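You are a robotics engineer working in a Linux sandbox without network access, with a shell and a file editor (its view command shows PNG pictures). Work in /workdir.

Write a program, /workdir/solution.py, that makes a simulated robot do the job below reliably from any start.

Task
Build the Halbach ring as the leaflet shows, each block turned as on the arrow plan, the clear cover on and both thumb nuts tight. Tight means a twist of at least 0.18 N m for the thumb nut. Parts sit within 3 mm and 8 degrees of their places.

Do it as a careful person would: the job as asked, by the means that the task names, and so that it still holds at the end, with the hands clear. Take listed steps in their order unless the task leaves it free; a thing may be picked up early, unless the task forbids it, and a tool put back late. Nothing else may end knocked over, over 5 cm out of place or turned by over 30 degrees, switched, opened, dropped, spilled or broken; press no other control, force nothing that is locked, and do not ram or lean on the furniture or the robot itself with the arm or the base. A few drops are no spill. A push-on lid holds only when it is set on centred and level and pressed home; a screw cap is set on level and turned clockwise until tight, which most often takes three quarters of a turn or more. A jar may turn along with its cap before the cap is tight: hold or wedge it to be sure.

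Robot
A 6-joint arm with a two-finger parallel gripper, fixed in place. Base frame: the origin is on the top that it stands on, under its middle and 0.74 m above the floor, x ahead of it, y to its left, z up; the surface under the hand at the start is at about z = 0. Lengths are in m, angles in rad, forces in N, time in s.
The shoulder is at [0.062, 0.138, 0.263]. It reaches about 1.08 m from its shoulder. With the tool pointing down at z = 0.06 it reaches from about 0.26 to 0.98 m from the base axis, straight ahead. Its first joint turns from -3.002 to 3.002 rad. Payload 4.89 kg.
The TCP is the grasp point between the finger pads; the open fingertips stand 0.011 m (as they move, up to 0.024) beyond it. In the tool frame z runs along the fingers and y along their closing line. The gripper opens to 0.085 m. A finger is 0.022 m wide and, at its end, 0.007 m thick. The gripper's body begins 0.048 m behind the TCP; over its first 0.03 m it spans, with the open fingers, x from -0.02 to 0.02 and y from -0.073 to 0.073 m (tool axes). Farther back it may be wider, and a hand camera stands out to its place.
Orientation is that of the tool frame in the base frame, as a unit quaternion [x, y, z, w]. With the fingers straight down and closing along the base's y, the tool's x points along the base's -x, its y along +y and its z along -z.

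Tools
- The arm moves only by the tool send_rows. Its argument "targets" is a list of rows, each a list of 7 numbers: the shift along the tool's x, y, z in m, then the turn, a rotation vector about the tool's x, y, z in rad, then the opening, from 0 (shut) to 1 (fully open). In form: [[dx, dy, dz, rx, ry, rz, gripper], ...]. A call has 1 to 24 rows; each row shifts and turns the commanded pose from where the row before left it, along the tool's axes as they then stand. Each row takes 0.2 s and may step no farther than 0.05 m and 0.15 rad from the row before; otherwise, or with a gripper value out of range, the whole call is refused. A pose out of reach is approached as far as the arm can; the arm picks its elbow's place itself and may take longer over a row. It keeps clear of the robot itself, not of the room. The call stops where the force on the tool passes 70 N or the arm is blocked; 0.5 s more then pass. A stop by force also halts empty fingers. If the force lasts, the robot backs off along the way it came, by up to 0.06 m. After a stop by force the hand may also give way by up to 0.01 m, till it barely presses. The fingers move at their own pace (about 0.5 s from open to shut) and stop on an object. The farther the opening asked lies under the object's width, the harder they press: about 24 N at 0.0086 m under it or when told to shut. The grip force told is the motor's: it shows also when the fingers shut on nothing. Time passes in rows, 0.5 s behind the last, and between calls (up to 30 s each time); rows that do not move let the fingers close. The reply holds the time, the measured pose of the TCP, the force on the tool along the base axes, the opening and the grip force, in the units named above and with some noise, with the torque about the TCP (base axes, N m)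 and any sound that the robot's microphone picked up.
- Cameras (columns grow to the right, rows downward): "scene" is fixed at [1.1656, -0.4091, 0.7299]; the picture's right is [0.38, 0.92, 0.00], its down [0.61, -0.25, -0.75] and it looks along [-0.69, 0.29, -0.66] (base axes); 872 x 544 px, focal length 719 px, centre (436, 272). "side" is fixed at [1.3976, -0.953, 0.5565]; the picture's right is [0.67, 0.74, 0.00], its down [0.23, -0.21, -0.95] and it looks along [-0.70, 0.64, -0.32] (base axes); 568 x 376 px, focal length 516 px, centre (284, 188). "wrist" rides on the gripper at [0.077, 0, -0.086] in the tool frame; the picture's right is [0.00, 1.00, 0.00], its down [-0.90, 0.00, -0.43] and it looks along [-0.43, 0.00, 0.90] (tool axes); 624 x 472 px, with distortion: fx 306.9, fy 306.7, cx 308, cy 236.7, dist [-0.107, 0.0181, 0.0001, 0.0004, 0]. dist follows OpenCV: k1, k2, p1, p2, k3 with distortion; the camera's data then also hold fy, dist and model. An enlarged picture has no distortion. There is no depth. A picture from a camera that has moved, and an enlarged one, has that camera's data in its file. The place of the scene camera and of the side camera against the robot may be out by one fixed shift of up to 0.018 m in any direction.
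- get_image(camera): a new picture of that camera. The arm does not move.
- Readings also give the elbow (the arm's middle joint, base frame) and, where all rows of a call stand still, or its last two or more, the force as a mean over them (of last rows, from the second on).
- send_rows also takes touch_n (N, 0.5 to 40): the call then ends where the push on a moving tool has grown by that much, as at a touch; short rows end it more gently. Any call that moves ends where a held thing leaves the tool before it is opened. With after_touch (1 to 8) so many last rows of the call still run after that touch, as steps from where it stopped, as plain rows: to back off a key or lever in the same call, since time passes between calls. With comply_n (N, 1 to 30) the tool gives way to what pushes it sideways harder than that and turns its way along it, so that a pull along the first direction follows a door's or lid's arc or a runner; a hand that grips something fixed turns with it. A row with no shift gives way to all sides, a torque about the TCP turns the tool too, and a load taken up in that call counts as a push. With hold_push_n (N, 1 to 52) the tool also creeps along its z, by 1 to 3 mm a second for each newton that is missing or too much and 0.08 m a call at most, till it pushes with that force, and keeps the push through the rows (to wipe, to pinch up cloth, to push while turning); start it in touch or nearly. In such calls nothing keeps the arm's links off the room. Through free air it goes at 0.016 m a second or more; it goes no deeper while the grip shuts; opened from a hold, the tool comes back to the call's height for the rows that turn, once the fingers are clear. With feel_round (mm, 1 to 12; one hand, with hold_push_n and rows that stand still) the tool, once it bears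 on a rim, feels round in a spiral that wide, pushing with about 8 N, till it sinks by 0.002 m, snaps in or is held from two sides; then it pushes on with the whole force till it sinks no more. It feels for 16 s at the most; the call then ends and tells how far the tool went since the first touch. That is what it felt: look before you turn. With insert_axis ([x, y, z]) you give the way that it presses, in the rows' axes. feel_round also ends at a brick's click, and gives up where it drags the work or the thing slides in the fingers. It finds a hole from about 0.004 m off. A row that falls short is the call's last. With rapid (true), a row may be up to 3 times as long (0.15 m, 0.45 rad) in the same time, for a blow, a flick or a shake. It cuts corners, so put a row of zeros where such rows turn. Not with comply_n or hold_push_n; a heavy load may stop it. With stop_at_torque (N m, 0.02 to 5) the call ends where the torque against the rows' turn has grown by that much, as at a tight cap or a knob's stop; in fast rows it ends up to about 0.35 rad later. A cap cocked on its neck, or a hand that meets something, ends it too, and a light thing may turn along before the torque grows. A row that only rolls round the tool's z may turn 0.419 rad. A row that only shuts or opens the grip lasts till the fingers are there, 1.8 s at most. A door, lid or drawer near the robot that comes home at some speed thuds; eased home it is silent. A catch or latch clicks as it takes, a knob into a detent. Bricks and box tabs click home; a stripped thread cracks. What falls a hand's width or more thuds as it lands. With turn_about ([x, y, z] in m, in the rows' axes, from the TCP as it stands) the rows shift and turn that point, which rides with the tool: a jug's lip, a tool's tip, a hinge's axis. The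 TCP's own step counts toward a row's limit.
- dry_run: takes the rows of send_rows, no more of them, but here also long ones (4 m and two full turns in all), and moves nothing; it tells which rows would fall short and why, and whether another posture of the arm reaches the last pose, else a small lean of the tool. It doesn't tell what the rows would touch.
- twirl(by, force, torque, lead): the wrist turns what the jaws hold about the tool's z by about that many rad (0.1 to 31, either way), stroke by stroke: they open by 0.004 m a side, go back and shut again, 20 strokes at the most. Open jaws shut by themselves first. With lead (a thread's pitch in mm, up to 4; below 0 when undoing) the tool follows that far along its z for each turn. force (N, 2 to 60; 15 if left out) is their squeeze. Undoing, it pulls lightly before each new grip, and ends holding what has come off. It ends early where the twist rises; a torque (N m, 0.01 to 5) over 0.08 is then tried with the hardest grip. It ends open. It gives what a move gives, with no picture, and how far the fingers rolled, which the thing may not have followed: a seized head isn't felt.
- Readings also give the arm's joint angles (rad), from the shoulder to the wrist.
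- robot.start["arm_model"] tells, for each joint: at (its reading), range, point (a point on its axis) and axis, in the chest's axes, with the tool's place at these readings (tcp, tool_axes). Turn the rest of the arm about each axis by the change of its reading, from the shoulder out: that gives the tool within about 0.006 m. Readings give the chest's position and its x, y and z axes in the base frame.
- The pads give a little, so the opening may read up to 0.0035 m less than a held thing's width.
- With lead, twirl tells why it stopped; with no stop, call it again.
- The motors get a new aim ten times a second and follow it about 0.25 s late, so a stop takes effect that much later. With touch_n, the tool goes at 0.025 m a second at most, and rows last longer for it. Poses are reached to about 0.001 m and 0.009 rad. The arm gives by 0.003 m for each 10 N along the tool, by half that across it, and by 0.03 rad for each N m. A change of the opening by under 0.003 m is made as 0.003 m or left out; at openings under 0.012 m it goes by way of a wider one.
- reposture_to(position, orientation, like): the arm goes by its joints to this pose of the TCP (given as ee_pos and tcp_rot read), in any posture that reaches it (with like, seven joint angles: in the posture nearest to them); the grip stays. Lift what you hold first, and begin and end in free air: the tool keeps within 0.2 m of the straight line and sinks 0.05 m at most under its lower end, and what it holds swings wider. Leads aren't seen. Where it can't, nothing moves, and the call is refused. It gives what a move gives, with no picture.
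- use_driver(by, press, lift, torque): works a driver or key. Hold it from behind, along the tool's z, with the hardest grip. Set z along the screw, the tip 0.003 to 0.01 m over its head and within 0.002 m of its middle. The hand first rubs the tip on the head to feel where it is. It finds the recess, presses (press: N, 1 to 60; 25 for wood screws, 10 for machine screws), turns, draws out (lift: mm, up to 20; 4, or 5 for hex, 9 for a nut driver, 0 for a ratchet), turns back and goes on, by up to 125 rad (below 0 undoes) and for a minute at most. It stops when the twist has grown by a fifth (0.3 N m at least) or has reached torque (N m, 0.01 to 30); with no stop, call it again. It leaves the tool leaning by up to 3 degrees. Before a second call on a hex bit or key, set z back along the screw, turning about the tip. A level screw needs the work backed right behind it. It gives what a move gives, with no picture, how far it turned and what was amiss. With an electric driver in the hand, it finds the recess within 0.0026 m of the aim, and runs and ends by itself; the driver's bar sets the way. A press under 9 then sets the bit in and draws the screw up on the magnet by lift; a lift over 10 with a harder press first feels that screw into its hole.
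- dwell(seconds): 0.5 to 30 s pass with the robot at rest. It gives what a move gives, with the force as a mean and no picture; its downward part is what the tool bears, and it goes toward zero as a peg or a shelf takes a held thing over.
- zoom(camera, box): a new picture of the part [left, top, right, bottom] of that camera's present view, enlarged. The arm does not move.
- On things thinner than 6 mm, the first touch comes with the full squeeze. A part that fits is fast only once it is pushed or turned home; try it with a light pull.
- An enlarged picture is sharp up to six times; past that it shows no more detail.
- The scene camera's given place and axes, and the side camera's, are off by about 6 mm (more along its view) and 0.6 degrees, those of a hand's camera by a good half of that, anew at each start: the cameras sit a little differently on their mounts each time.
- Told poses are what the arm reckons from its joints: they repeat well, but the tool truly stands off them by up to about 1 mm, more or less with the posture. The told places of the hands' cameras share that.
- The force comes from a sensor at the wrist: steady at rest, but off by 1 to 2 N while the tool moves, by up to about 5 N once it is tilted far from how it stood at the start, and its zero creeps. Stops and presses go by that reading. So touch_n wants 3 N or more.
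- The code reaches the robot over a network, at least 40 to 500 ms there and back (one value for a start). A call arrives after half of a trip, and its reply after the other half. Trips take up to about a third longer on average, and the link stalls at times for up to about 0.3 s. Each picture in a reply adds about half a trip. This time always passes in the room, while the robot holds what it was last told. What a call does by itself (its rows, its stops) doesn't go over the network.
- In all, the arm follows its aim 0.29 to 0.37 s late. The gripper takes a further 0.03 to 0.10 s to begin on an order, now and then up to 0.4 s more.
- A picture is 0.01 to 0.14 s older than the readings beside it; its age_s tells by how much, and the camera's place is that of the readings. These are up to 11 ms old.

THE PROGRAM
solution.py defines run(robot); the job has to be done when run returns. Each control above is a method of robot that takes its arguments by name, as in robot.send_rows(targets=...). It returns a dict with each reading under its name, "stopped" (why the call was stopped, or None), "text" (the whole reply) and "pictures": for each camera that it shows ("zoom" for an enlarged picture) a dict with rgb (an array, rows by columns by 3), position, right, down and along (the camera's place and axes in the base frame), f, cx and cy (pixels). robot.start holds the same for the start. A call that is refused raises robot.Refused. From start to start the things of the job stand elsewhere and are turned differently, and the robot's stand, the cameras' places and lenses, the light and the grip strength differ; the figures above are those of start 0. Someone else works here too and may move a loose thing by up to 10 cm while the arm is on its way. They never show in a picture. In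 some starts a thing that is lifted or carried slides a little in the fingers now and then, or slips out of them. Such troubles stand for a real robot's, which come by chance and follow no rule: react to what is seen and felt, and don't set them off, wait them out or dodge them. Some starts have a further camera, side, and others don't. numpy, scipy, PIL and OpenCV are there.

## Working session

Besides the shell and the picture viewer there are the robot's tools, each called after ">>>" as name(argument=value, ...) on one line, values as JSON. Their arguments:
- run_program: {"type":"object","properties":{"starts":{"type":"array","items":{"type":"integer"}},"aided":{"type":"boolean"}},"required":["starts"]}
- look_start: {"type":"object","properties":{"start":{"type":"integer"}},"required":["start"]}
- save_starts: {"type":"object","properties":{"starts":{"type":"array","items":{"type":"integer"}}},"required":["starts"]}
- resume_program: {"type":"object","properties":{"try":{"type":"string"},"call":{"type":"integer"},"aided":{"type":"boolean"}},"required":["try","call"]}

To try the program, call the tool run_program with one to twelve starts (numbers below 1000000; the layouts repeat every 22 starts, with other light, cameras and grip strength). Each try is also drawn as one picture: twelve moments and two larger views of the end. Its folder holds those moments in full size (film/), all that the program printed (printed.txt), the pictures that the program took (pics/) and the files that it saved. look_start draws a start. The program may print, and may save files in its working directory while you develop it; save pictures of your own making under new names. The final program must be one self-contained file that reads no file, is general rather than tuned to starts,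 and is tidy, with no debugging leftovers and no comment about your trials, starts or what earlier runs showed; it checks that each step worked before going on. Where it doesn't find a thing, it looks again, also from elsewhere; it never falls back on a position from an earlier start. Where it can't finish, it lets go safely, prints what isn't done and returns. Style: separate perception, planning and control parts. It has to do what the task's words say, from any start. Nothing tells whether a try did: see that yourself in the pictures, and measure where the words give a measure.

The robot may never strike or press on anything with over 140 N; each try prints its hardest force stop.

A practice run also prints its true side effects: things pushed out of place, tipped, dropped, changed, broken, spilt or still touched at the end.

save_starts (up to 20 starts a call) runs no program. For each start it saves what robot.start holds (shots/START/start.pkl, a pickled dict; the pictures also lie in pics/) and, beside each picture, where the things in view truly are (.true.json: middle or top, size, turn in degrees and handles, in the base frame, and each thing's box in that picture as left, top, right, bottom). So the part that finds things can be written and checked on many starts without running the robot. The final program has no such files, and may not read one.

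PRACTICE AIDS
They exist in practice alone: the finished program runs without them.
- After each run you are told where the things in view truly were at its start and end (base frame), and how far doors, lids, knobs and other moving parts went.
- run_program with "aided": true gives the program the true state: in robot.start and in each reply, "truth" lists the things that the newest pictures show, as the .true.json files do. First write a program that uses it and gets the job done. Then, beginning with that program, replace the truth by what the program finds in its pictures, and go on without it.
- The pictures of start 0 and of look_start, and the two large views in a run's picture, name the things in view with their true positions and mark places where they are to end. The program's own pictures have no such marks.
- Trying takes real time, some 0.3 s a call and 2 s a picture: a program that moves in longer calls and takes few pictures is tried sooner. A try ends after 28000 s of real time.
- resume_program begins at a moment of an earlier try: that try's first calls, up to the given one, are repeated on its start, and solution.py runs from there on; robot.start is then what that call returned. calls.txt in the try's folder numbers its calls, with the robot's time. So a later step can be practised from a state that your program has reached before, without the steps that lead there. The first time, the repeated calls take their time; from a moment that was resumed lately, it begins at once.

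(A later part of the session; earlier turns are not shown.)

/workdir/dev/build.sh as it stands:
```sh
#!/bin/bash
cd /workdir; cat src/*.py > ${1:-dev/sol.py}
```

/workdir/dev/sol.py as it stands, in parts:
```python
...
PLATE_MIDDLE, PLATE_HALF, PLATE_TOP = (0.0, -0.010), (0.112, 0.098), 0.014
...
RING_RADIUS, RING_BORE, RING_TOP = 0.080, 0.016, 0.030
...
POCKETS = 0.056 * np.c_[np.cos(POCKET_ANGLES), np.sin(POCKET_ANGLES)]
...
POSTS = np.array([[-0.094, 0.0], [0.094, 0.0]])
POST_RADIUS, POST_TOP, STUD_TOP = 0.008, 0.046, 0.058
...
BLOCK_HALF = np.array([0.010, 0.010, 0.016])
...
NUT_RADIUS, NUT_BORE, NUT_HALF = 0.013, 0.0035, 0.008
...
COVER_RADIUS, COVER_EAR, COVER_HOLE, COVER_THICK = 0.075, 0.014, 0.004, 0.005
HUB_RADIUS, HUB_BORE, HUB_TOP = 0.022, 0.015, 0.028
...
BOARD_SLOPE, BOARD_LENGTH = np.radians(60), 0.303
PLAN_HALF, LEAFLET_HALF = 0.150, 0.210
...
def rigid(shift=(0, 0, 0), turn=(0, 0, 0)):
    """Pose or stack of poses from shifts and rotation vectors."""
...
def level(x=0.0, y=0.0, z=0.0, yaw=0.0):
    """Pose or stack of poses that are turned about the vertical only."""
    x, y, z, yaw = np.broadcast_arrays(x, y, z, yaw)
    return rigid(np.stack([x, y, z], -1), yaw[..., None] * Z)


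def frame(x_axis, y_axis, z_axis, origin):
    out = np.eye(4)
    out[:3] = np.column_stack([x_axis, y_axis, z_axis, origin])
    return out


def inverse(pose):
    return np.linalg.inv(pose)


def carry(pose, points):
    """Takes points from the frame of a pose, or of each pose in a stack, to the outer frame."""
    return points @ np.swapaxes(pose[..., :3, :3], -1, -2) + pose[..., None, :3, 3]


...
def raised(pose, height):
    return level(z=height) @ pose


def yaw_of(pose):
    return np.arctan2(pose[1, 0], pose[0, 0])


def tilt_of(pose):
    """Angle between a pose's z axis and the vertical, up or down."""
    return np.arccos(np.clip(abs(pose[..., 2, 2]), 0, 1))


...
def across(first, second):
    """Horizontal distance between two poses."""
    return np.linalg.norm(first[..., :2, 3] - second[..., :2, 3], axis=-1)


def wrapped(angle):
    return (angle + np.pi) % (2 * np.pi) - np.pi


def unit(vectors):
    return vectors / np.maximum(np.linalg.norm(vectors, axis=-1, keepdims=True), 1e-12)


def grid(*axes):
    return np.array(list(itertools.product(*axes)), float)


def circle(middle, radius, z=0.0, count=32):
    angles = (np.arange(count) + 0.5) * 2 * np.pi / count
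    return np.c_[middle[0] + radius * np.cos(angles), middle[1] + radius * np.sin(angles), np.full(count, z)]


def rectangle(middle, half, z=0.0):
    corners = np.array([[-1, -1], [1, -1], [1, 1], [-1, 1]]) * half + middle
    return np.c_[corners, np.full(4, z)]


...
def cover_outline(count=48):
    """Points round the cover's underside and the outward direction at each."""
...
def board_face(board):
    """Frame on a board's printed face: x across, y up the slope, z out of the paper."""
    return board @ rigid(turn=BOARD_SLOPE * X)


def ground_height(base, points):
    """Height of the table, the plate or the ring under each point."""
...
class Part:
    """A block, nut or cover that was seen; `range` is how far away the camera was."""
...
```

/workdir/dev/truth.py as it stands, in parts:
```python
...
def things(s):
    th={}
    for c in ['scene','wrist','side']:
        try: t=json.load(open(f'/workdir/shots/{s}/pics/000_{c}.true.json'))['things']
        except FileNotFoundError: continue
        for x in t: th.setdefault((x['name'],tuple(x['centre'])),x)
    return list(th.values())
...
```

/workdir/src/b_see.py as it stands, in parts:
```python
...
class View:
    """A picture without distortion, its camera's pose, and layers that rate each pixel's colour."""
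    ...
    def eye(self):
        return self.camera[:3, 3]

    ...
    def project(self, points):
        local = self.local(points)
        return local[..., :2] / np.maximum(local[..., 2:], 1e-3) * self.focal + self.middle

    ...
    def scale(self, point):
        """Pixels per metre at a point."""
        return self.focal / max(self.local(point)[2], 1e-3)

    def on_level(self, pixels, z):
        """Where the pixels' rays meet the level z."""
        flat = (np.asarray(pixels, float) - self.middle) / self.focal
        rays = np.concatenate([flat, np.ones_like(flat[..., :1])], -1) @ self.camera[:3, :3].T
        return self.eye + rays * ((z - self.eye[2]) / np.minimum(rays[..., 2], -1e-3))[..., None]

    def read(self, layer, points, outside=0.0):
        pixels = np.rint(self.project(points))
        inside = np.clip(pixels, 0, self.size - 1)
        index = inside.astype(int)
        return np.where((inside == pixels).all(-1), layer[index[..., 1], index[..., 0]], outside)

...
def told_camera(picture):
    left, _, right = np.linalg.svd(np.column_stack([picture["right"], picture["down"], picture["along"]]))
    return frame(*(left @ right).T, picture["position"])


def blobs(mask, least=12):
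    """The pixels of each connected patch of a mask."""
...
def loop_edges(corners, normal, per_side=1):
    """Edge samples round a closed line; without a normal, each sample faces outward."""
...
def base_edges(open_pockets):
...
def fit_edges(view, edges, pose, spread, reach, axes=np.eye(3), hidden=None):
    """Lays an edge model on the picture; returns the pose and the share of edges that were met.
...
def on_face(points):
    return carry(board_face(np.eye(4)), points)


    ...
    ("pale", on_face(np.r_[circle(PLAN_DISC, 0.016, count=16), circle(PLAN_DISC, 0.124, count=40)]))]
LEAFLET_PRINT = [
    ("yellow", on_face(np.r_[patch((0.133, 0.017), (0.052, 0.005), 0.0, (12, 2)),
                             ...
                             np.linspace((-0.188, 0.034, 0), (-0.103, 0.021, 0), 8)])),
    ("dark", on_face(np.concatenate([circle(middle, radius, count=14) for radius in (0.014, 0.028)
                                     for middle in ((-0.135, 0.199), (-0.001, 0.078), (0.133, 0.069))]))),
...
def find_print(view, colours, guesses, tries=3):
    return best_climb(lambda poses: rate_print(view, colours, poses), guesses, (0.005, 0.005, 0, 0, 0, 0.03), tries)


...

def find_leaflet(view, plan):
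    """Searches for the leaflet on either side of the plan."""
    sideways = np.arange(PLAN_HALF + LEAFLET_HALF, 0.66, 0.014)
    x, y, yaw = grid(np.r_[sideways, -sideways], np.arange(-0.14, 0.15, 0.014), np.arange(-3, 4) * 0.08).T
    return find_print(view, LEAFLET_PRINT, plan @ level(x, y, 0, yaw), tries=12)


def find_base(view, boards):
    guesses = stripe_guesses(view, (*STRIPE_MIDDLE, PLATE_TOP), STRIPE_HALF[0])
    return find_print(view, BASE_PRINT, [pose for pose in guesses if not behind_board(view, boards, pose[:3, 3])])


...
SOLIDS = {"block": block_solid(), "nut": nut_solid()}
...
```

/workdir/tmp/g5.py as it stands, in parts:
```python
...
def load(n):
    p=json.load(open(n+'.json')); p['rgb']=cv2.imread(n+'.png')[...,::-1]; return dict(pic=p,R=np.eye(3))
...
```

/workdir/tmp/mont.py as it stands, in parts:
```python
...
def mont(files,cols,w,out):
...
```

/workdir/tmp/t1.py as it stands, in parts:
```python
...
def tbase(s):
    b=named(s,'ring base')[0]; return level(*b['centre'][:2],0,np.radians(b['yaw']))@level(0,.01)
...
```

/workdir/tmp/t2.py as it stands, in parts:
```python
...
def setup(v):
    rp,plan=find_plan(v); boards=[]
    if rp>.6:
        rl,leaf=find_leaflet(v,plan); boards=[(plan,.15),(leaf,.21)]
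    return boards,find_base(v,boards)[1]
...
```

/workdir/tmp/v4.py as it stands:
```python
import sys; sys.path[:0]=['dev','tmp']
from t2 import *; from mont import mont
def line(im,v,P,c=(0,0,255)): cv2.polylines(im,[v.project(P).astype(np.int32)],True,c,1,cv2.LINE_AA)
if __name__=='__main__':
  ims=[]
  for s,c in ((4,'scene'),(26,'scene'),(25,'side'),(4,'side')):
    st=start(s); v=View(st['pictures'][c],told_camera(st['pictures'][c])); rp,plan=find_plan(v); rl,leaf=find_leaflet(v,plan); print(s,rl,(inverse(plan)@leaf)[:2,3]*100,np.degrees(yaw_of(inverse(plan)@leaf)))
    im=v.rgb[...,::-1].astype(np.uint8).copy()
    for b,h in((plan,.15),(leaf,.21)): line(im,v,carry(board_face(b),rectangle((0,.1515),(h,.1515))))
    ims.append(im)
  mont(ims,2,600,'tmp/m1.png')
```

View /workdir/tmp/m1.png

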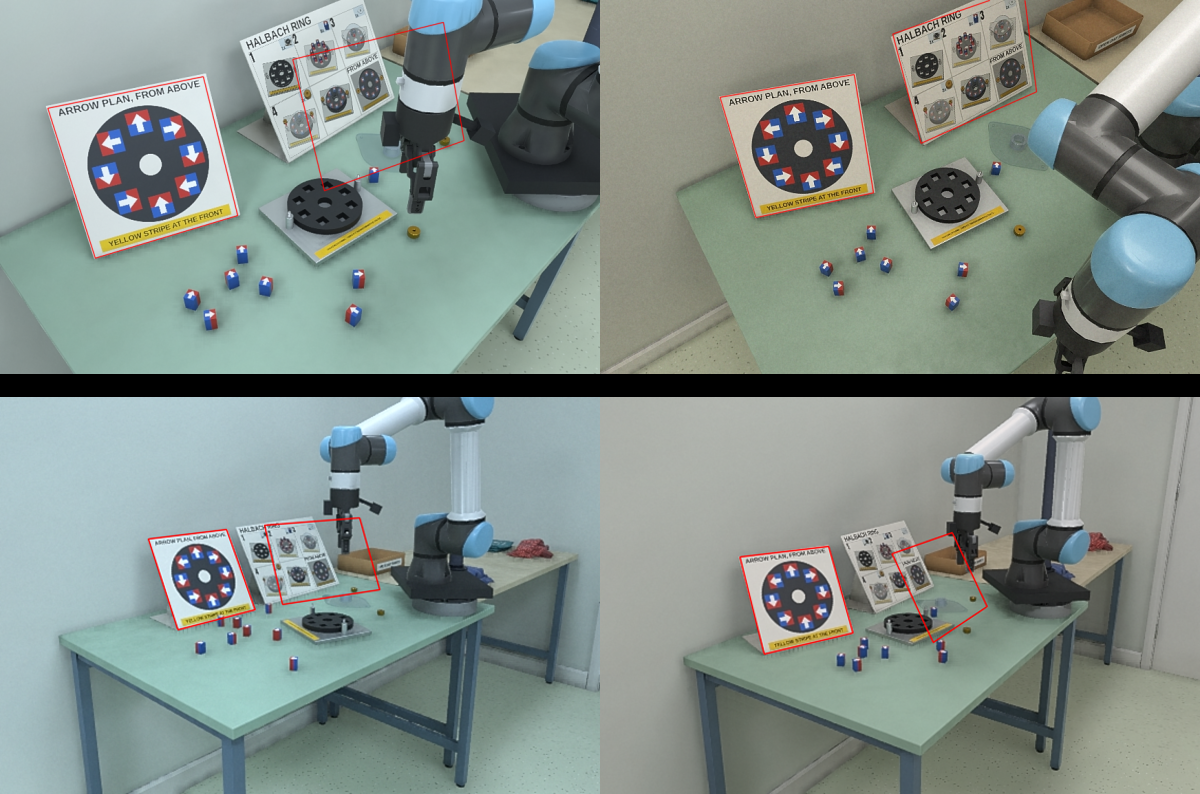

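```bash
cd /workdir && python - <<'E'
p='src/b_see.py'; s=open(p).read()
a=s.index('def find_leaflet('); b=s.index('def find_base(')
s=s[:a]+'''def find_leaflet(view):
    """Tries each yellow patch in the picture as one of the stripes drawn on the leaflet."""
    patches = sorted(blobs(cv2.morphologyEx(view.yellow, cv2.MORPH_CLOSE, np.ones((3, 3))) > 0.4, 8), key=len)[-16:]
    yaws = np.arange(72) * np.pi / 36
    guesses = [level(*view.on_level(pixels.mean(0), stripe[2])[:2], 0, yaws) @ level(-stripe[0], -stripe[1])
               for pixels in patches for stripe in on_face(LEAFLET_STRIPES.mean(1))]
    guesses = np.reshape(guesses, (-1, 4, 4))
    facing = ((view.eye - guesses[:, :3, 3]) * board_face(guesses)[:, :3, 2]).sum(1) > 0
    return find_print(view, LEAFLET_PRINT, guesses[facing], tries=6)


'''+s[b:]
a=s.index('LEAFLET_PRINT = ['); b=s.index('    ("dark", on_face(np.concatenate([circle(middle')
s=s[:a]+'''LEAFLET_STRIPES = np.array([np.linspace((*left, 0), (*right, 0), 8) for left, right in (
    ((-0.187, 0.168), (-0.102, 0.154)), ((-0.188, 0.034), (-0.103, 0.021)),
    ((-0.054, 0.047), (0.033, 0.032)), ((0.083, 0.017), (0.183, 0.017)))])
LEAFLET_PRINT = [
    ("yellow", on_face(LEAFLET_STRIPES.reshape(-1, 3))),
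'''+s[b:]
open(p,'w').write(s)
E
cat > src/c_plan.py <<'E'
# ======================================================================================
# Planning
# ======================================================================================

# The arm: where its first axis stands, its link lengths, and how far its last joint may roll.
ARM_AXIS, SHOULDER_HEIGHT = np.array([0.06, 0.0]), 0.263
UPPER_ARM, FOREARM, WRIST_SIDE, WRIST_LINK, TOOL_LENGTH = 0.425, 0.392, 0.134, 0.100, 0.242
ROLL_LIMIT, FULL_GAP = 2.92, 0.085
DOWN = frame(X, -Y, -Z, np.zeros(3))
STANDOFF, SURVEY_HEIGHT = 0.075, 0.31


@dataclass
class Handling:
    """How a kind of part is taken: its width, its top, the depth of the grip, the room for the fingers."""
    width: float
    top: float
    depth: float
    play: float
    yaws: np.ndarray


HANDLING = {
    "block": Handling(2 * BLOCK_HALF[0], BLOCK_HALF[2], 0.012, 0.014, np.arange(4) * np.pi / 2),
    "nut": Handling(2 * NUT_RADIUS, NUT_HALF, 0.0115, 0.014, np.arange(16) * np.pi / 8),
    "cover": Handling(2 * HUB_RADIUS, HUB_TOP, 0.0185, 0.018, np.arange(12) * np.pi / 6)}
HULLS = {
    "block": grid(*[(-half, 0, half) for half in BLOCK_HALF]),
    "nut": np.concatenate([circle((0, 0), NUT_RADIUS, z, 8) for z in (-NUT_HALF, NUT_HALF)]),
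    "cover": np.concatenate([cover_outline(32)[0] * share for share in (1, 0.7, 0.35)])}


def tip_reach(gap):
    """How far the fingertips stand beyond the tool's centre point."""
    return 0.024 - 0.013 * (gap / FULL_GAP) ** 2


def hand_balls(gap):
    """Balls (x, y, z, radius) that enclose the gripper and its camera, in the tool's frame."""
    tip = tip_reach(gap)
    finger = [(x, gap / 2 + 0.0035, tip - back, 0.004) for x in (-0.0075, 0, 0.0075) for back in (0.0035, 0.012, 0.021)]
    finger += [(0, gap / 2 + 0.006, tip - 0.032, 0.012), (0, gap / 2 + 0.014, tip - 0.05, 0.016),
               (0, gap / 4 + 0.032, -0.048, 0.019), (0, 0.05, -0.072, 0.021)]
    body = [(0, 0, z, 0.046) for z in (-0.095, -0.13, -0.165, -0.2)]
    body += [(0.081, 0, -0.098, 0.028), (0.055, 0, -0.115, 0.02), (-0.05, 0, -0.112, 0.032)]
    return np.r_[finger, np.multiply(finger, (1, -1, 1, 1)), body]


@dataclass
class Posture:
    """The arm for each of a stack of tool poses."""
    possible: np.ndarray
    roll: np.ndarray
    wrist_radius: np.ndarray
    stretch: np.ndarray
    balls: np.ndarray


def posture(tools):
    along = tools[..., :3, 2]
    wrist = tools[..., :3, 3] - TOOL_LENGTH * along
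    flat = wrist[..., :2] - ARM_AXIS
    swing = np.arctan2(flat[..., 1], flat[..., 0]) - np.arcsin(np.minimum(WRIST_SIDE / np.linalg.norm(flat, axis=-1), 1))
    out = np.stack([np.cos(swing), np.sin(swing), np.zeros_like(swing)], -1)
    left = np.cross(Z, out)
    link = unit(np.cross(along, left))
    corner = wrist - WRIST_LINK * link
    fore_end = corner - WRIST_SIDE * left
    shoulder = np.r_[ARM_AXIS, SHOULDER_HEIGHT]
    radius, height = ((fore_end - shoulder) * out).sum(-1), fore_end[..., 2] - SHOULDER_HEIGHT
    stretch = np.hypot(radius, height)
    rise = np.arctan2(height, radius) + np.arccos(np.clip(
        (UPPER_ARM ** 2 + stretch ** 2 - FOREARM ** 2) / (2 * UPPER_ARM * stretch), -1, 1))
    elbow = shoulder + UPPER_ARM * (np.cos(rise)[..., None] * out + np.sin(rise)[..., None] * Z)
    roll = np.arctan2((np.cross(tools[..., :3, 0], link) * along).sum(-1), -(tools[..., :3, 0] * link).sum(-1))
    limbs = [(wrist, corner, 3, 0.055), (corner + 0.02 * left, fore_end - 0.01 * left, 4, 0.058),
             (fore_end, elbow, 7, 0.055), (shoulder + WRIST_SIDE * left, elbow + WRIST_SIDE * left, 7, 0.068)]
    balls = np.stack([np.concatenate([start + share * (end - start), np.full_like(start[..., :1], size)], -1)
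                      for start, end, count, size in limbs for share in np.linspace(0, 1, count)], -2)
    possible = (radius > 0.13) & (stretch < 0.81) & (abs(swing) < 2.8) & (abs(roll) < ROLL_LIMIT) & (along[..., 2] < -0.45)
    return Posture(possible, roll, radius, stretch, balls)


@dataclass
class Prism:
    """An obstacle: a box whose upright edges are rounded, kept at a distance by a margin."""
    pose: np.ndarray
    half: tuple
    rounding: float = 0.0
    margin: float = 0.002

    def distance(self, points):
        beyond = abs((points - self.pose[:3, 3]) @ self.pose[:3, :3]) - self.half
        sides = beyond[..., :2] + self.rounding
        side = np.linalg.norm(np.maximum(sides, 0), axis=-1) + np.minimum(sides.max(-1), 0) - self.rounding
        top = beyond[..., 2]
        return np.hypot(np.maximum(side, 0), np.maximum(top, 0)) + np.minimum(np.maximum(side, top), 0) - self.margin


def cylinder(pose, radius, bottom, top):
    return Prism(pose @ level(z=(bottom + top) / 2), (radius, radius, (top - bottom) / 2), radius)


STAND = [Prism(level(0.015, -0.02, 0.085), (0.135, 0.17, 0.015), margin=0.004),
         cylinder(level(*ARM_AXIS), 0.085, 0, 0.34), cylinder(level(-0.08, -0.16), 0.04, 0, 1.2)]


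def part_prisms(part):
    if part.kind == "block":
        return [Prism(part.pose, BLOCK_HALF)]
    if part.kind == "nut":
        return [cylinder(part.pose, NUT_RADIUS, -NUT_HALF, NUT_HALF)]
    sheet = part.pose @ level(z=COVER_THICK / 2)
    return [cylinder(part.pose, COVER_RADIUS, 0, COVER_THICK), cylinder(part.pose, HUB_RADIUS, 0, HUB_TOP),
            Prism(sheet, (POSTS[1, 0] + COVER_EAR, 0.045, COVER_THICK / 2), 0.03)]


class World:
    """What is known of the bench: the base, the boards, the loose parts and the parts built in."""

    def __init__(self):
        self.base = None
        self.boards = {}
        self.arrows = None
        self.loose = []
        self.done = set()
        self.known_ground = []

    def board_list(self):
        return [(pose, {"plan": PLAN_HALF, "leaflet": LEAFLET_HALF}[name]) for name, pose in self.boards.items()]

    def seat(self, kind, index=0):
        """Where a part is to end."""
        if kind == "block":
            return self.base @ level(*POCKETS[index], PLATE_TOP + BLOCK_HALF[2], self.arrows[index])
        if kind == "nut":
            return self.base @ level(*POSTS[index], POST_TOP + COVER_THICK + NUT_HALF)
        return self.base @ level(z=POST_TOP)

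    def built(self):
        return [Part(kind, self.seat(kind, index)) for kind, index in sorted(self.done)]

    def open_pockets(self):
        return [index for index in range(len(POCKETS)) if ("block", index) not in self.done]

    def on_base(self, part):
        return ground_height(self.base, carry(part.pose, HULLS[part.kind])).max() > 0

    def obstacles(self, ignore=None):
        prisms = []
        for board, half in self.board_list():
            prisms += [Prism(board_face(board) @ level(0, BOARD_LENGTH / 2, -0.07), (half, BOARD_LENGTH / 2, 0.07), margin=0.007),
                       Prism(board @ level(0, 0.32, 0.6), (0.45, 0.1, 0.6))]
        if self.base is not None:
            prisms += [Prism(self.base @ level(*PLATE_MIDDLE), (*PLATE_HALF, PLATE_TOP), margin=0.001),
                       Prism(self.base, (RING_RADIUS, RING_RADIUS, RING_TOP), RING_RADIUS, 0.001)]
            if ("cover", 0) not in self.done:
                prisms += [cylinder(self.base @ level(*post), POST_RADIUS, 0, STUD_TOP) for post in POSTS]
        for part in self.loose + self.built():
            if part is not ignore:
                prisms += part_prisms(part)
        return prisms

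    def clearance(self, tools, gap, held=None, ignore=None):
        """The least distance to anything for each tool pose; below zero where the arm cannot be there."""
        arm = posture(tools)
        balls = hand_balls(gap)
        if held is not None:
            balls = np.r_[balls, np.pad(carry(held.pose, HULLS[held.kind]), ((0, 0), (0, 1)))]
        points = carry(tools, balls[:, :3])
        least = np.where(arm.possible, 0.05, -1.0)
        lowest = (points[..., 2] - balls[:, 3]).min(-1)
        least = np.where(lowest < 0.001, np.minimum(least, lowest - 0.001), least)
        for prism in STAND + self.obstacles(ignore):
            if prism.distance(tools[..., :3, 3]).min() < 0.3:
                least = np.minimum(least, (prism.distance(points) - balls[:, 3]).min(-1))
        for prism in self.obstacles()[:2 * len(self.boards)]:
            least = np.minimum(least, (prism.distance(arm.balls[..., :3]) - arm.balls[..., 3]).min(-1))
        return least

    def free_spots(self, kind, near, ignore=None):
        """Places on the table, among those where things have stood, with room all round for a part."""
        room = 0.125 if kind == "cover" else 0.055
        spots = grid(*[np.arange(-0.6, 0.6, 0.025)] * 2, [0.003]) + (*near[:2], 0)
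        reach = np.linalg.norm(spots[:, :2] - ARM_AXIS, axis=1)
        spots = spots[(reach > 0.36) & (reach < 0.78) & (Delaunay(self.known_ground).find_simplex(spots[:, :2]) >= 0)]
        space = np.min([prism.distance(spots) for prism in self.obstacles(ignore)], axis=0)
        cost = np.linalg.norm(spots - near, axis=1) + 6 * np.maximum(room + 0.02 - space, 0)
        return [spots[index, :2] for index in np.argsort(cost) if space[index] > room - 0.012]


def lean_and_yaw(tool):
    """Splits a tool's orientation into a lean (a level rotation vector) and a turn about the vertical."""
    lean = unit(np.cross(-Z, tool[:3, 2])) * np.arccos(np.clip(-tool[2, 2], -1, 1))
    return lean, yaw_of(rigid(turn=-lean) @ tool)


def sweep(start, goal, extra_turn=0.0, bulge=0.0, step=0.02):
    """Tool poses from one pose to another, on a line or on a bow."""
    (lean, yaw), (end_lean, end_yaw) = lean_and_yaw(start), lean_and_yaw(goal)
    turn = wrapped(end_yaw - yaw) + extra_turn
    shift = goal[:3, 3] - start[:3, 3]
    length = max(np.linalg.norm(shift) + 1.6 * abs(bulge), 0.33 * np.hypot(turn, np.linalg.norm(end_lean - lean)), 1e-6)
    shares = np.linspace(0, 1, int(np.ceil(length / step)) + 1)[1:, None]
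    tools = rigid(turn=lean + shares * (end_lean - lean)) @ level(yaw=yaw + shares[:, 0] * turn) @ DOWN
    tools[:, :3, 3] = start[:3, 3] + shares * shift + bulge * np.sin(np.pi * shares) * unit(np.cross(Z, shift))
    return tools


def plan_route(world, start, goal, gap, held=None):
    """Legs of tool poses that lead clear of everything to the goal, or None."""
    def staged(tool, height, radius):
        flat = tool[:2, 3] - ARM_AXIS
        push = unit(flat) * max(radius - np.linalg.norm(flat), 0)
        return level(*push, max(height - tool[2, 3], 0)) @ tool

    ends = world.clearance(np.array([start, goal]), gap, held)
    lowest = min(start[2, 3], goal[2, 3])
    best_margin, best = -0.004, None
    for height, radius, bulge in sorted(itertools.product(
            (lowest, lowest + 0.025, lowest + 0.06, 0.22, SURVEY_HEIGHT + 0.02), (0, 0.36, 0.45), (0, 0.08, -0.08, 0.17, -0.17)),
            key=lambda way: max(way[0] - lowest, 0) + 0.2 * way[1] + 0.6 * abs(way[2])):
        first, last = staged(start, height, radius), staged(goal, height, radius)
        for extra_turn in (0, 2 * np.pi, -2 * np.pi):
            legs = [sweep(start, first), sweep(first, last, extra_turn, bulge), sweep(last, goal)]
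            tools = np.concatenate([[start], *legs])
            if abs(np.diff(posture(tools).roll)).max() > 1:
                continue
            from_ends = [np.linalg.norm(tools[:, :3, 3] - end[:3, 3], axis=1) for end in (start, goal)]
            needed = np.minimum(0.01, np.min([end - 0.001 + 0.1 * way for end, way in zip(ends, from_ends)], axis=0))
            margin = (world.clearance(tools, gap, held) - needed).min()
            if margin >= 0:
                return legs
            if margin > best_margin:
                best_margin, best = margin, legs
    return best


def effort(start, tools):
    """A rough measure of the way from a tool pose to each of several."""
    roll = abs(posture(tools).roll - posture(start).roll)
    return np.maximum(np.linalg.norm(tools[..., :3, 3] - start[:3, 3], axis=-1), 0.3 * roll) + 0.02 * roll


def tightness(clearances):
    """The cost of passing close to things."""
    return 60 * np.maximum(0.015 - clearances, 0)


def plan_look(world, start, point, height, gap):
    """A tool pose at a height from which the hand camera has a point in the free part of its picture."""
    yaw, ahead, aside = grid(np.arange(16) * np.pi / 8, (0.0, 0.25), (0.0, 0.35, -0.35)).T
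    drop = height + 0.086 - point[2]
    tools = level(*point[:2], height, yaw) @ level((0.33 + ahead) * drop - 0.077, aside * drop) @ DOWN
    room = world.clearance(tools, gap)
    cost = effort(start, tools) + tightness(room) + 1.5 * (ahead + abs(aside))
    cost += 0.5 * (posture(tools).wrist_radius < 0.2)
    return tools[np.where(room > 0.004, cost, np.inf).argmin()] if room.max() > 0.004 else None


@dataclass
class Grasp:
    """A tool pose round a part; with `rest`, the part is only to be set down anew in that attitude."""
    tool: np.ndarray
    width: float
    gap: float
    rest: np.ndarray = None

    @property
    def hover(self):
        return self.tool @ level(z=-STANDOFF)


def approach_room(world, tools, gap, part):
    steps = tools[:, None] @ level(z=-np.array([0, 0.012, 0.025, 0.05, STANDOFF]))
    return world.clearance(steps, gap, ignore=part).min(1)


def seat_yaws(kind):
    """The turns about its own axis under which a part still fits its seat."""
    return {"block": [0.0], "cover": [0.0, np.pi], "nut": np.arange(16) * np.pi / 8}[kind]


def direct_grasps(world, start, part, seat):
    """Grasps from straight above in which a part can go right to its seat, the best first."""
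    if part.pose[2, 2] < np.cos(0.35):
        return []
    way = HANDLING[part.kind]
    grips = level(z=way.top - way.depth + tip_reach(way.width), yaw=way.yaws) @ DOWN
    tools = part.pose @ grips
    gap = way.width + way.play
    room = approach_room(world, tools, gap, part)
    ends = seat @ level(yaw=seat_yaws(part.kind))[:, None] @ grips
    end_room = world.clearance(raised(ends, 0.012), gap, ignore=part)
    roll = abs(posture(ends).roll - posture(tools).roll)
    cost = effort(start, tools) + tightness(room) + (0.15 * roll + tightness(end_room) + 9 * (end_room < 0)).min(0)
    if part.kind == "cover":
        cost += 2 * abs(np.cos(way.yaws))
    return [Grasp(tools[index], way.width, gap) for index in np.argsort(cost) if room[index] > 0 and cost[index] < 9]


def pinches(part):
    """Closing lines across a part: the direction, the width and the points that the pads can bear on."""
    axes = part.pose[:3, :3].T
    if part.kind == "block":
        for index in np.flatnonzero(abs(axes[:, 2]) < 0.5):
            spans = [[0] if axis == index else np.linspace(-0.85, 0.85, 6) * BLOCK_HALF[axis] for axis in range(3)]
            for side in (1, -1):
                yield side * axes[index], 2 * BLOCK_HALF[index], carry(part.pose, grid(*spans))
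        return
    way = HANDLING[part.kind]
    line = carry(part.pose, grid([0], [0], way.top - np.linspace(0.001, way.depth + 0.003, 12)))
    if tilt_of(part.pose) < 0.35:
        directions = circle((0, 0), 1, count=12) @ axes
    else:
        directions = np.outer((1, -1), unit(np.cross(axes[2], Z)))
    for direction in directions:
        yield direction, way.width, line


def leaning_grips(part):
    """Tool poses at any lean whose pads cover a good share of a part, with the width and that share."""
    for closing, width, bearing in pinches(part):
        down = unit(closing * closing[2] - Z)
        upright = frame(np.cross(closing, down), closing, down, bearing.mean(0))
        x, z, lean = grid(np.arange(-3, 4) * 0.004, np.arange(-1, 4) * 0.003, np.arange(-5, 6) * 0.18).T
        tools = upright @ level(x, 0, z) @ rigid(turn=lean[:, None] * Y) @ level(z=-tip_reach(width))
        local = carry(inverse(tools), bearing)
        shares = ((abs(local[..., 0]) < 0.0105) & (local[..., 2] < tip_reach(width) - 0.001)).mean(1)
        shares -= 8 * abs(local[..., 0].mean(1))
        yield tools[shares > 0.3], width, shares[shares > 0.3]


def rest_poses(kind):
    """The attitudes in which a part may be set down, each with how little it is wanted."""
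    if kind == "cover":
        return [(np.eye(4), 0)]
    upright = level(z=HANDLING[kind].top)
    if kind == "nut":
        return [(upright, 0), (upright @ DOWN, 0)]
    return [(upright, 0)] + [(rests[0], 5) for rests in SOLIDS[kind].rests[2:]]


def shifting_grasps(world, start, part):
    """Grasps by which a part that lies badly can be set down upright in the open, the best first."""
    options = []
    for tools, width, shares in leaning_grips(part):
        gap = width + 0.012
        balls = hand_balls(width)
        grips = inverse(part.pose) @ tools
        room = approach_room(world, tools, gap, part) if len(tools) else np.zeros(0)
        for rest, dislike in rest_poses(part.kind):
            ends = rest @ grips
            lowest = (carry(ends, balls[:, :3])[..., 2] - balls[:, 3]).min(1)
            cost = dislike + tightness(room) + 0.3 * effort(start, tools) - 2 * shares + 100 * np.maximum(0.004 - lowest, 0)
            cost += 0.5 * (tilt_of(tools) ** 2 + tilt_of(ends) ** 2) + 10 * np.maximum(0.2 - posture(tools).wrist_radius, 0)
            usable = np.flatnonzero((room > 0) & (lowest > 0.002) & (ends[:, 2, 2] < -0.55))
            kept = []
            for index in usable[np.argsort(cost[usable])]:
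                if all(tools[index, :3, 2] @ tools[other, :3, 2] < 0.999 for other in kept):
                    kept.append(index)
                    options.append((cost[index], Grasp(tools[index], width, gap, rest)))
    return [grasp for _, grasp in sorted(options, key=lambda option: option[0])]


def plan_set_down(world, start, held, rest, gap):
    """The tool pose that sets a held part down at a free place nearby, or None."""
    for spot in world.free_spots(held.kind, (start @ held.pose)[:3, 3])[:40]:
        tools = level(*spot, 0, np.arange(24) * np.pi / 12) @ rest @ inverse(held.pose)
        room = np.minimum(approach_room(world, tools, gap, None), world.clearance(raised(tools, STANDOFF), gap, held))
        room = np.minimum(room, world.clearance(raised(tools, 0.003), gap, held))
        room[posture(tools).wrist_radius < 0.2] = -1
        if room.max() > 0.004:
            return tools[np.where(room > 0.004, effort(start, tools) + tightness(room), np.inf).argmin()]
    return None


E
dev/build.sh; sed -i 's/find_leaflet(v,plan)/find_leaflet(v)/' tmp/t1.py tmp/t2.py tmp/v4.py; python tmp/t1.py | awk '{print}' | grep -o -E '^ ?[0-9]+|L [0-9.]+ +[0-9-]+m?m?' | tr '\n' ' ' | sed 's/  */ /g'
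cat > tmp/v5.py <<'E'
import sys; sys.path[:0]=['dev','tmp']
from v4 import *
ims=[]
def tool_of(st): return rigid(st['ee_pos'],Rotation.from_quat(st['tcp_rot']).as_rotvec())
for s,c in ((13,'scene'),(35,'scene'),(2,'scene'),(39,'scene'),(22,'scene'),(24,'scene')):
    st=start(s); v=View(st['pictures'][c],told_camera(st['pictures'][c])); base=find_base(v,[])[1]; v.camera=tbase(s)@inverse(base)@v.camera
    im=np.clip(v.rgb[...,::-1]*1.3,0,255).astype(np.uint8).copy(); T=tool_of(st); a=posture(T); hb=hand_balls(.085)
    print(s,a.roll,st['joint angles'][6])
    for b in np.r_[a.balls,np.c_[carry(T,hb[:,:3]),hb[:,3]]]:
        if v.local(b[:3])[2]>.2: cv2.circle(im,tuple(v.project(b[:3]).astype(int)),int(b[3]*v.scale(b[:3])),(0,255,255),1)
    P=STAND[0]
    for z in(-1,1): line(im,v,carry(P.pose,rectangle((0,0),P.half[:2],z*P.half[2])))
    line(im,v,circle((-.08,-.16),.04,.1)); line(im,v,circle(ARM_AXIS,.085,.1))
    ims.append(im)
mont(ims,2,800,'tmp/m1.png')
E
python tmp/v5.py
```

```text
 0 L 0.86 33mm L 0.84 11mm 1 L 0.90 - L 0.79 - 2 L 0.83 3mm L 0.88 48mm 3 L 0.85 39mm L 0.58 475mm 4 L 0.87 - L 0.55 - 5 L 0.86 33mm L 0.77 60mm 6 L 0.80 4mm L 0.81 59mm 7 L 0.90 - L 0.89 - 8 L 0.65 64mm L 0.85 58mm 9 L 0.80 35mm L 0.75 85mm 10 L 0.90 - L 0.79 - 11 L 0.89 9mm L 0.77 48mm 13 L 0.95 - L 0.83 - 14 L 0.86 - L 0.89 - 15 L 0.83 21mm L 0.80 34mm 16 L 0.79 5mm L 0.73 101mm 17 L 0.83 28mm L 0.76 59mm 18 L 0.88 27mm L 0.90 53mm 19 L 0.91 19mm L 0.69 61mm 22 L 0.92 10mm L 0.86 21mm 23 L 0.92 - L 0.84 - 24 L 0.89 8mm L 0.80 75mm 25 L 0.89 25mm L 0.56 450mm 26 L 0.90 - L 0.82 - 27 L 0.93 54mm L 0.72 21mm 28 L 0.86 42mm L 0.83 36mm 29 L 0.89 - L 0.75 - 30 L 0.90 31mm L 0.66 56mm 32 L 0.90 - L 0.60 - 33 L 0.85 19mm L 0.81 73mm 35 L 0.88 - L 0.66 - 36 L 0.85 - L 0.61 - 37 L 0.86 38mm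 L 0.81 62mm 38 L 0.87 35mm L 0.84 57mm 39 L 0.85 8mm L 0.80 32mm 40 L 0.88 54mm L 0.58 96mm 41 L 0.86 28mm L 0.82 98mm 0 13 -1.21919259156493 -1.22
35 -0.05268217907697798 -0.054
2 -1.4742819491371535 -1.475
39 -1.1606667303835514 -1.161
22 -1.3237898621303537 -1.323
24 -1.466608511135575 -1.466
```

View /workdir/tmp/m1.png

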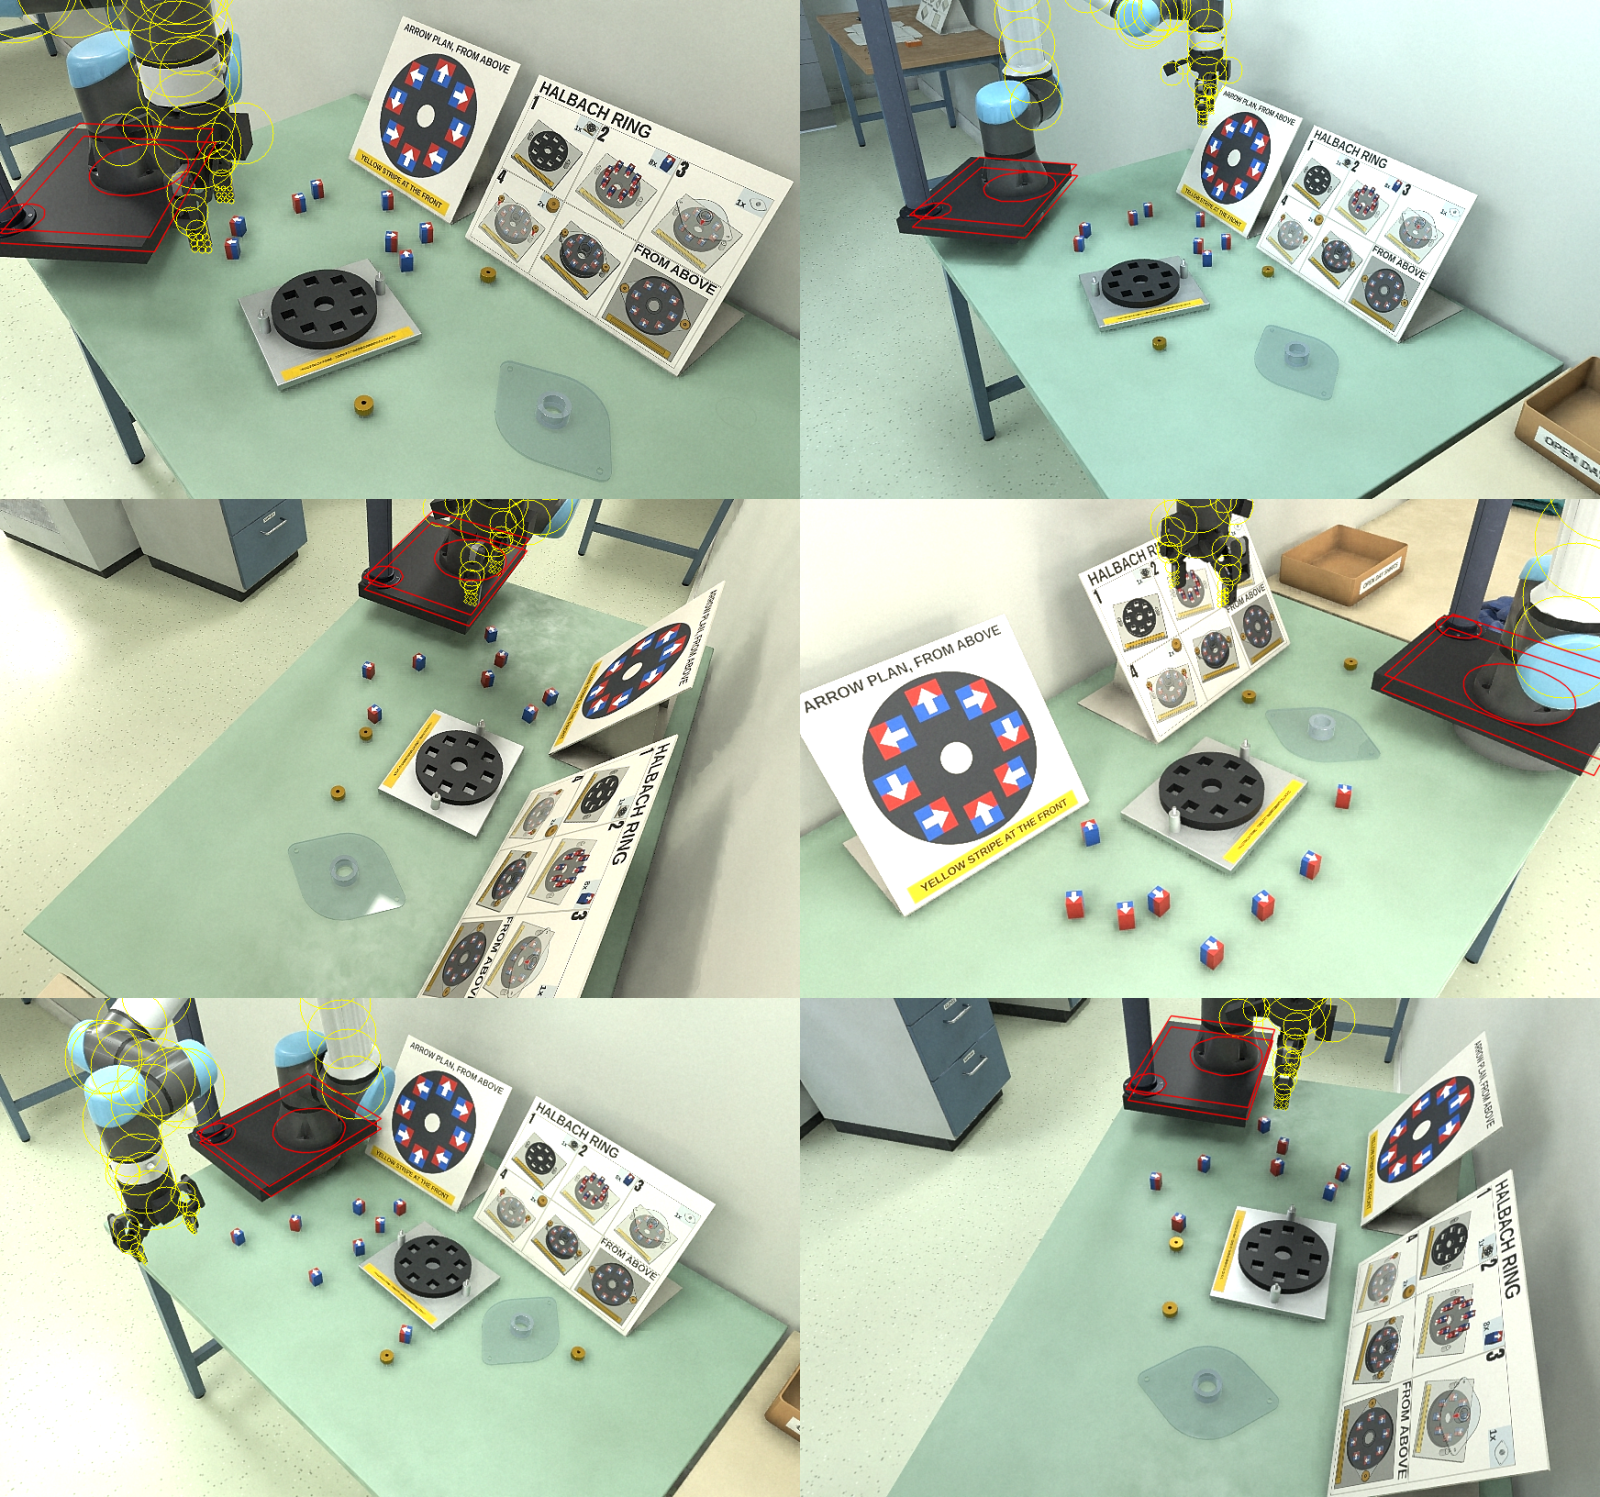

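```bash
cd /workdir && cat > tmp/v6.py <<'E'
import sys; sys.path[:0]=['dev','tmp']
from v4 import *
from scipy.optimize import minimize
views=[]
for s in ALL+MORE:
    st=start(s); v=View(st['pictures']['scene'],told_camera(st['pictures']['scene'])); base=find_base(v,[])[1]
    if across(base,tbase(s))>.06: continue
    # full 6-dof on base with prior, then correct camera
    base,sh=fit_edges(v,base_edges(range(8)),base,(.01,.01,.02,.005,.005,.02),.004)
    v.camera=tbase(s)@inverse(base)@v.camera; d=v.dark; views.append((v.camera,v.focal,v.middle,cv2.GaussianBlur(d,(0,0),2.)))
    del v
def sil(x,cam,f,mid):
    P=grid(x[0:2],x[2:4],x[4:6]); L=(P-cam[:3,3])@cam[:3,:3]
    if L[:,2].min()<.2: return None
    u=L[:,:2]/L[:,2:]*f+mid; h=cv2.convexHull(u.astype(np.float32))[:,0]; E=loop_edges(np.c_[h,np.zeros(len(h))],None,12); return E[:,0,:2],E[:,2,:2],h
def cost(x):
    t=0
    for cam,f,mid,d in views:
        r=sil(x,cam,f,mid)
        if r is None: continue
        p,n,h=r; g=lambda q: cv2.remap(d,q[None].astype(np.float32),None,1)[0]
        ok=(p>3).all(1)&(p<(868,540)).all(1); t+=((g(p-3*n)-g(p+3*n))*ok).mean()
    return -t
for x0 in ([-.12,.15,-.21,.12,.07,.1],[-.13,.15,-.2,.1,.06,.09]):
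    r=minimize(cost,x0,method='Nelder-Mead',options=dict(initial_simplex=np.r_[[x0],x0+.015*np.eye(6)],xatol=3e-4,fatol=1e-3)); print(np.round(r.x*1000),r.fun)
ims=[]
for s in (14,):
  for x in pickle.load(open(f'runs/011_start{s}/shots.pkl','rb'))['shots']:
    if x['tag']=='clear cover':
        v=View(x['pic'],told_camera(x['pic'])); im=v.rgb[...,::-1].astype(np.uint8).copy(); q=r.x
        for z in q[4:]: line(im,v,np.array([[q[1],q[3]-.05,z],[q[1],q[3],z],[q[1]-.05,q[3],z]])); line(im,v,np.array([[q[1],q[2]+.05,z],[q[1],q[2],z],[q[1]-.05,q[2],z]]))
        cv2.imwrite('tmp/m1.png',im)
E
python tmp/v6.py
```

```text
[-119.  150. -216.  131.   68.  102.] -13.087419509887695
[-119.  150. -216.  131.   69.  102.] -13.085926055908203
```

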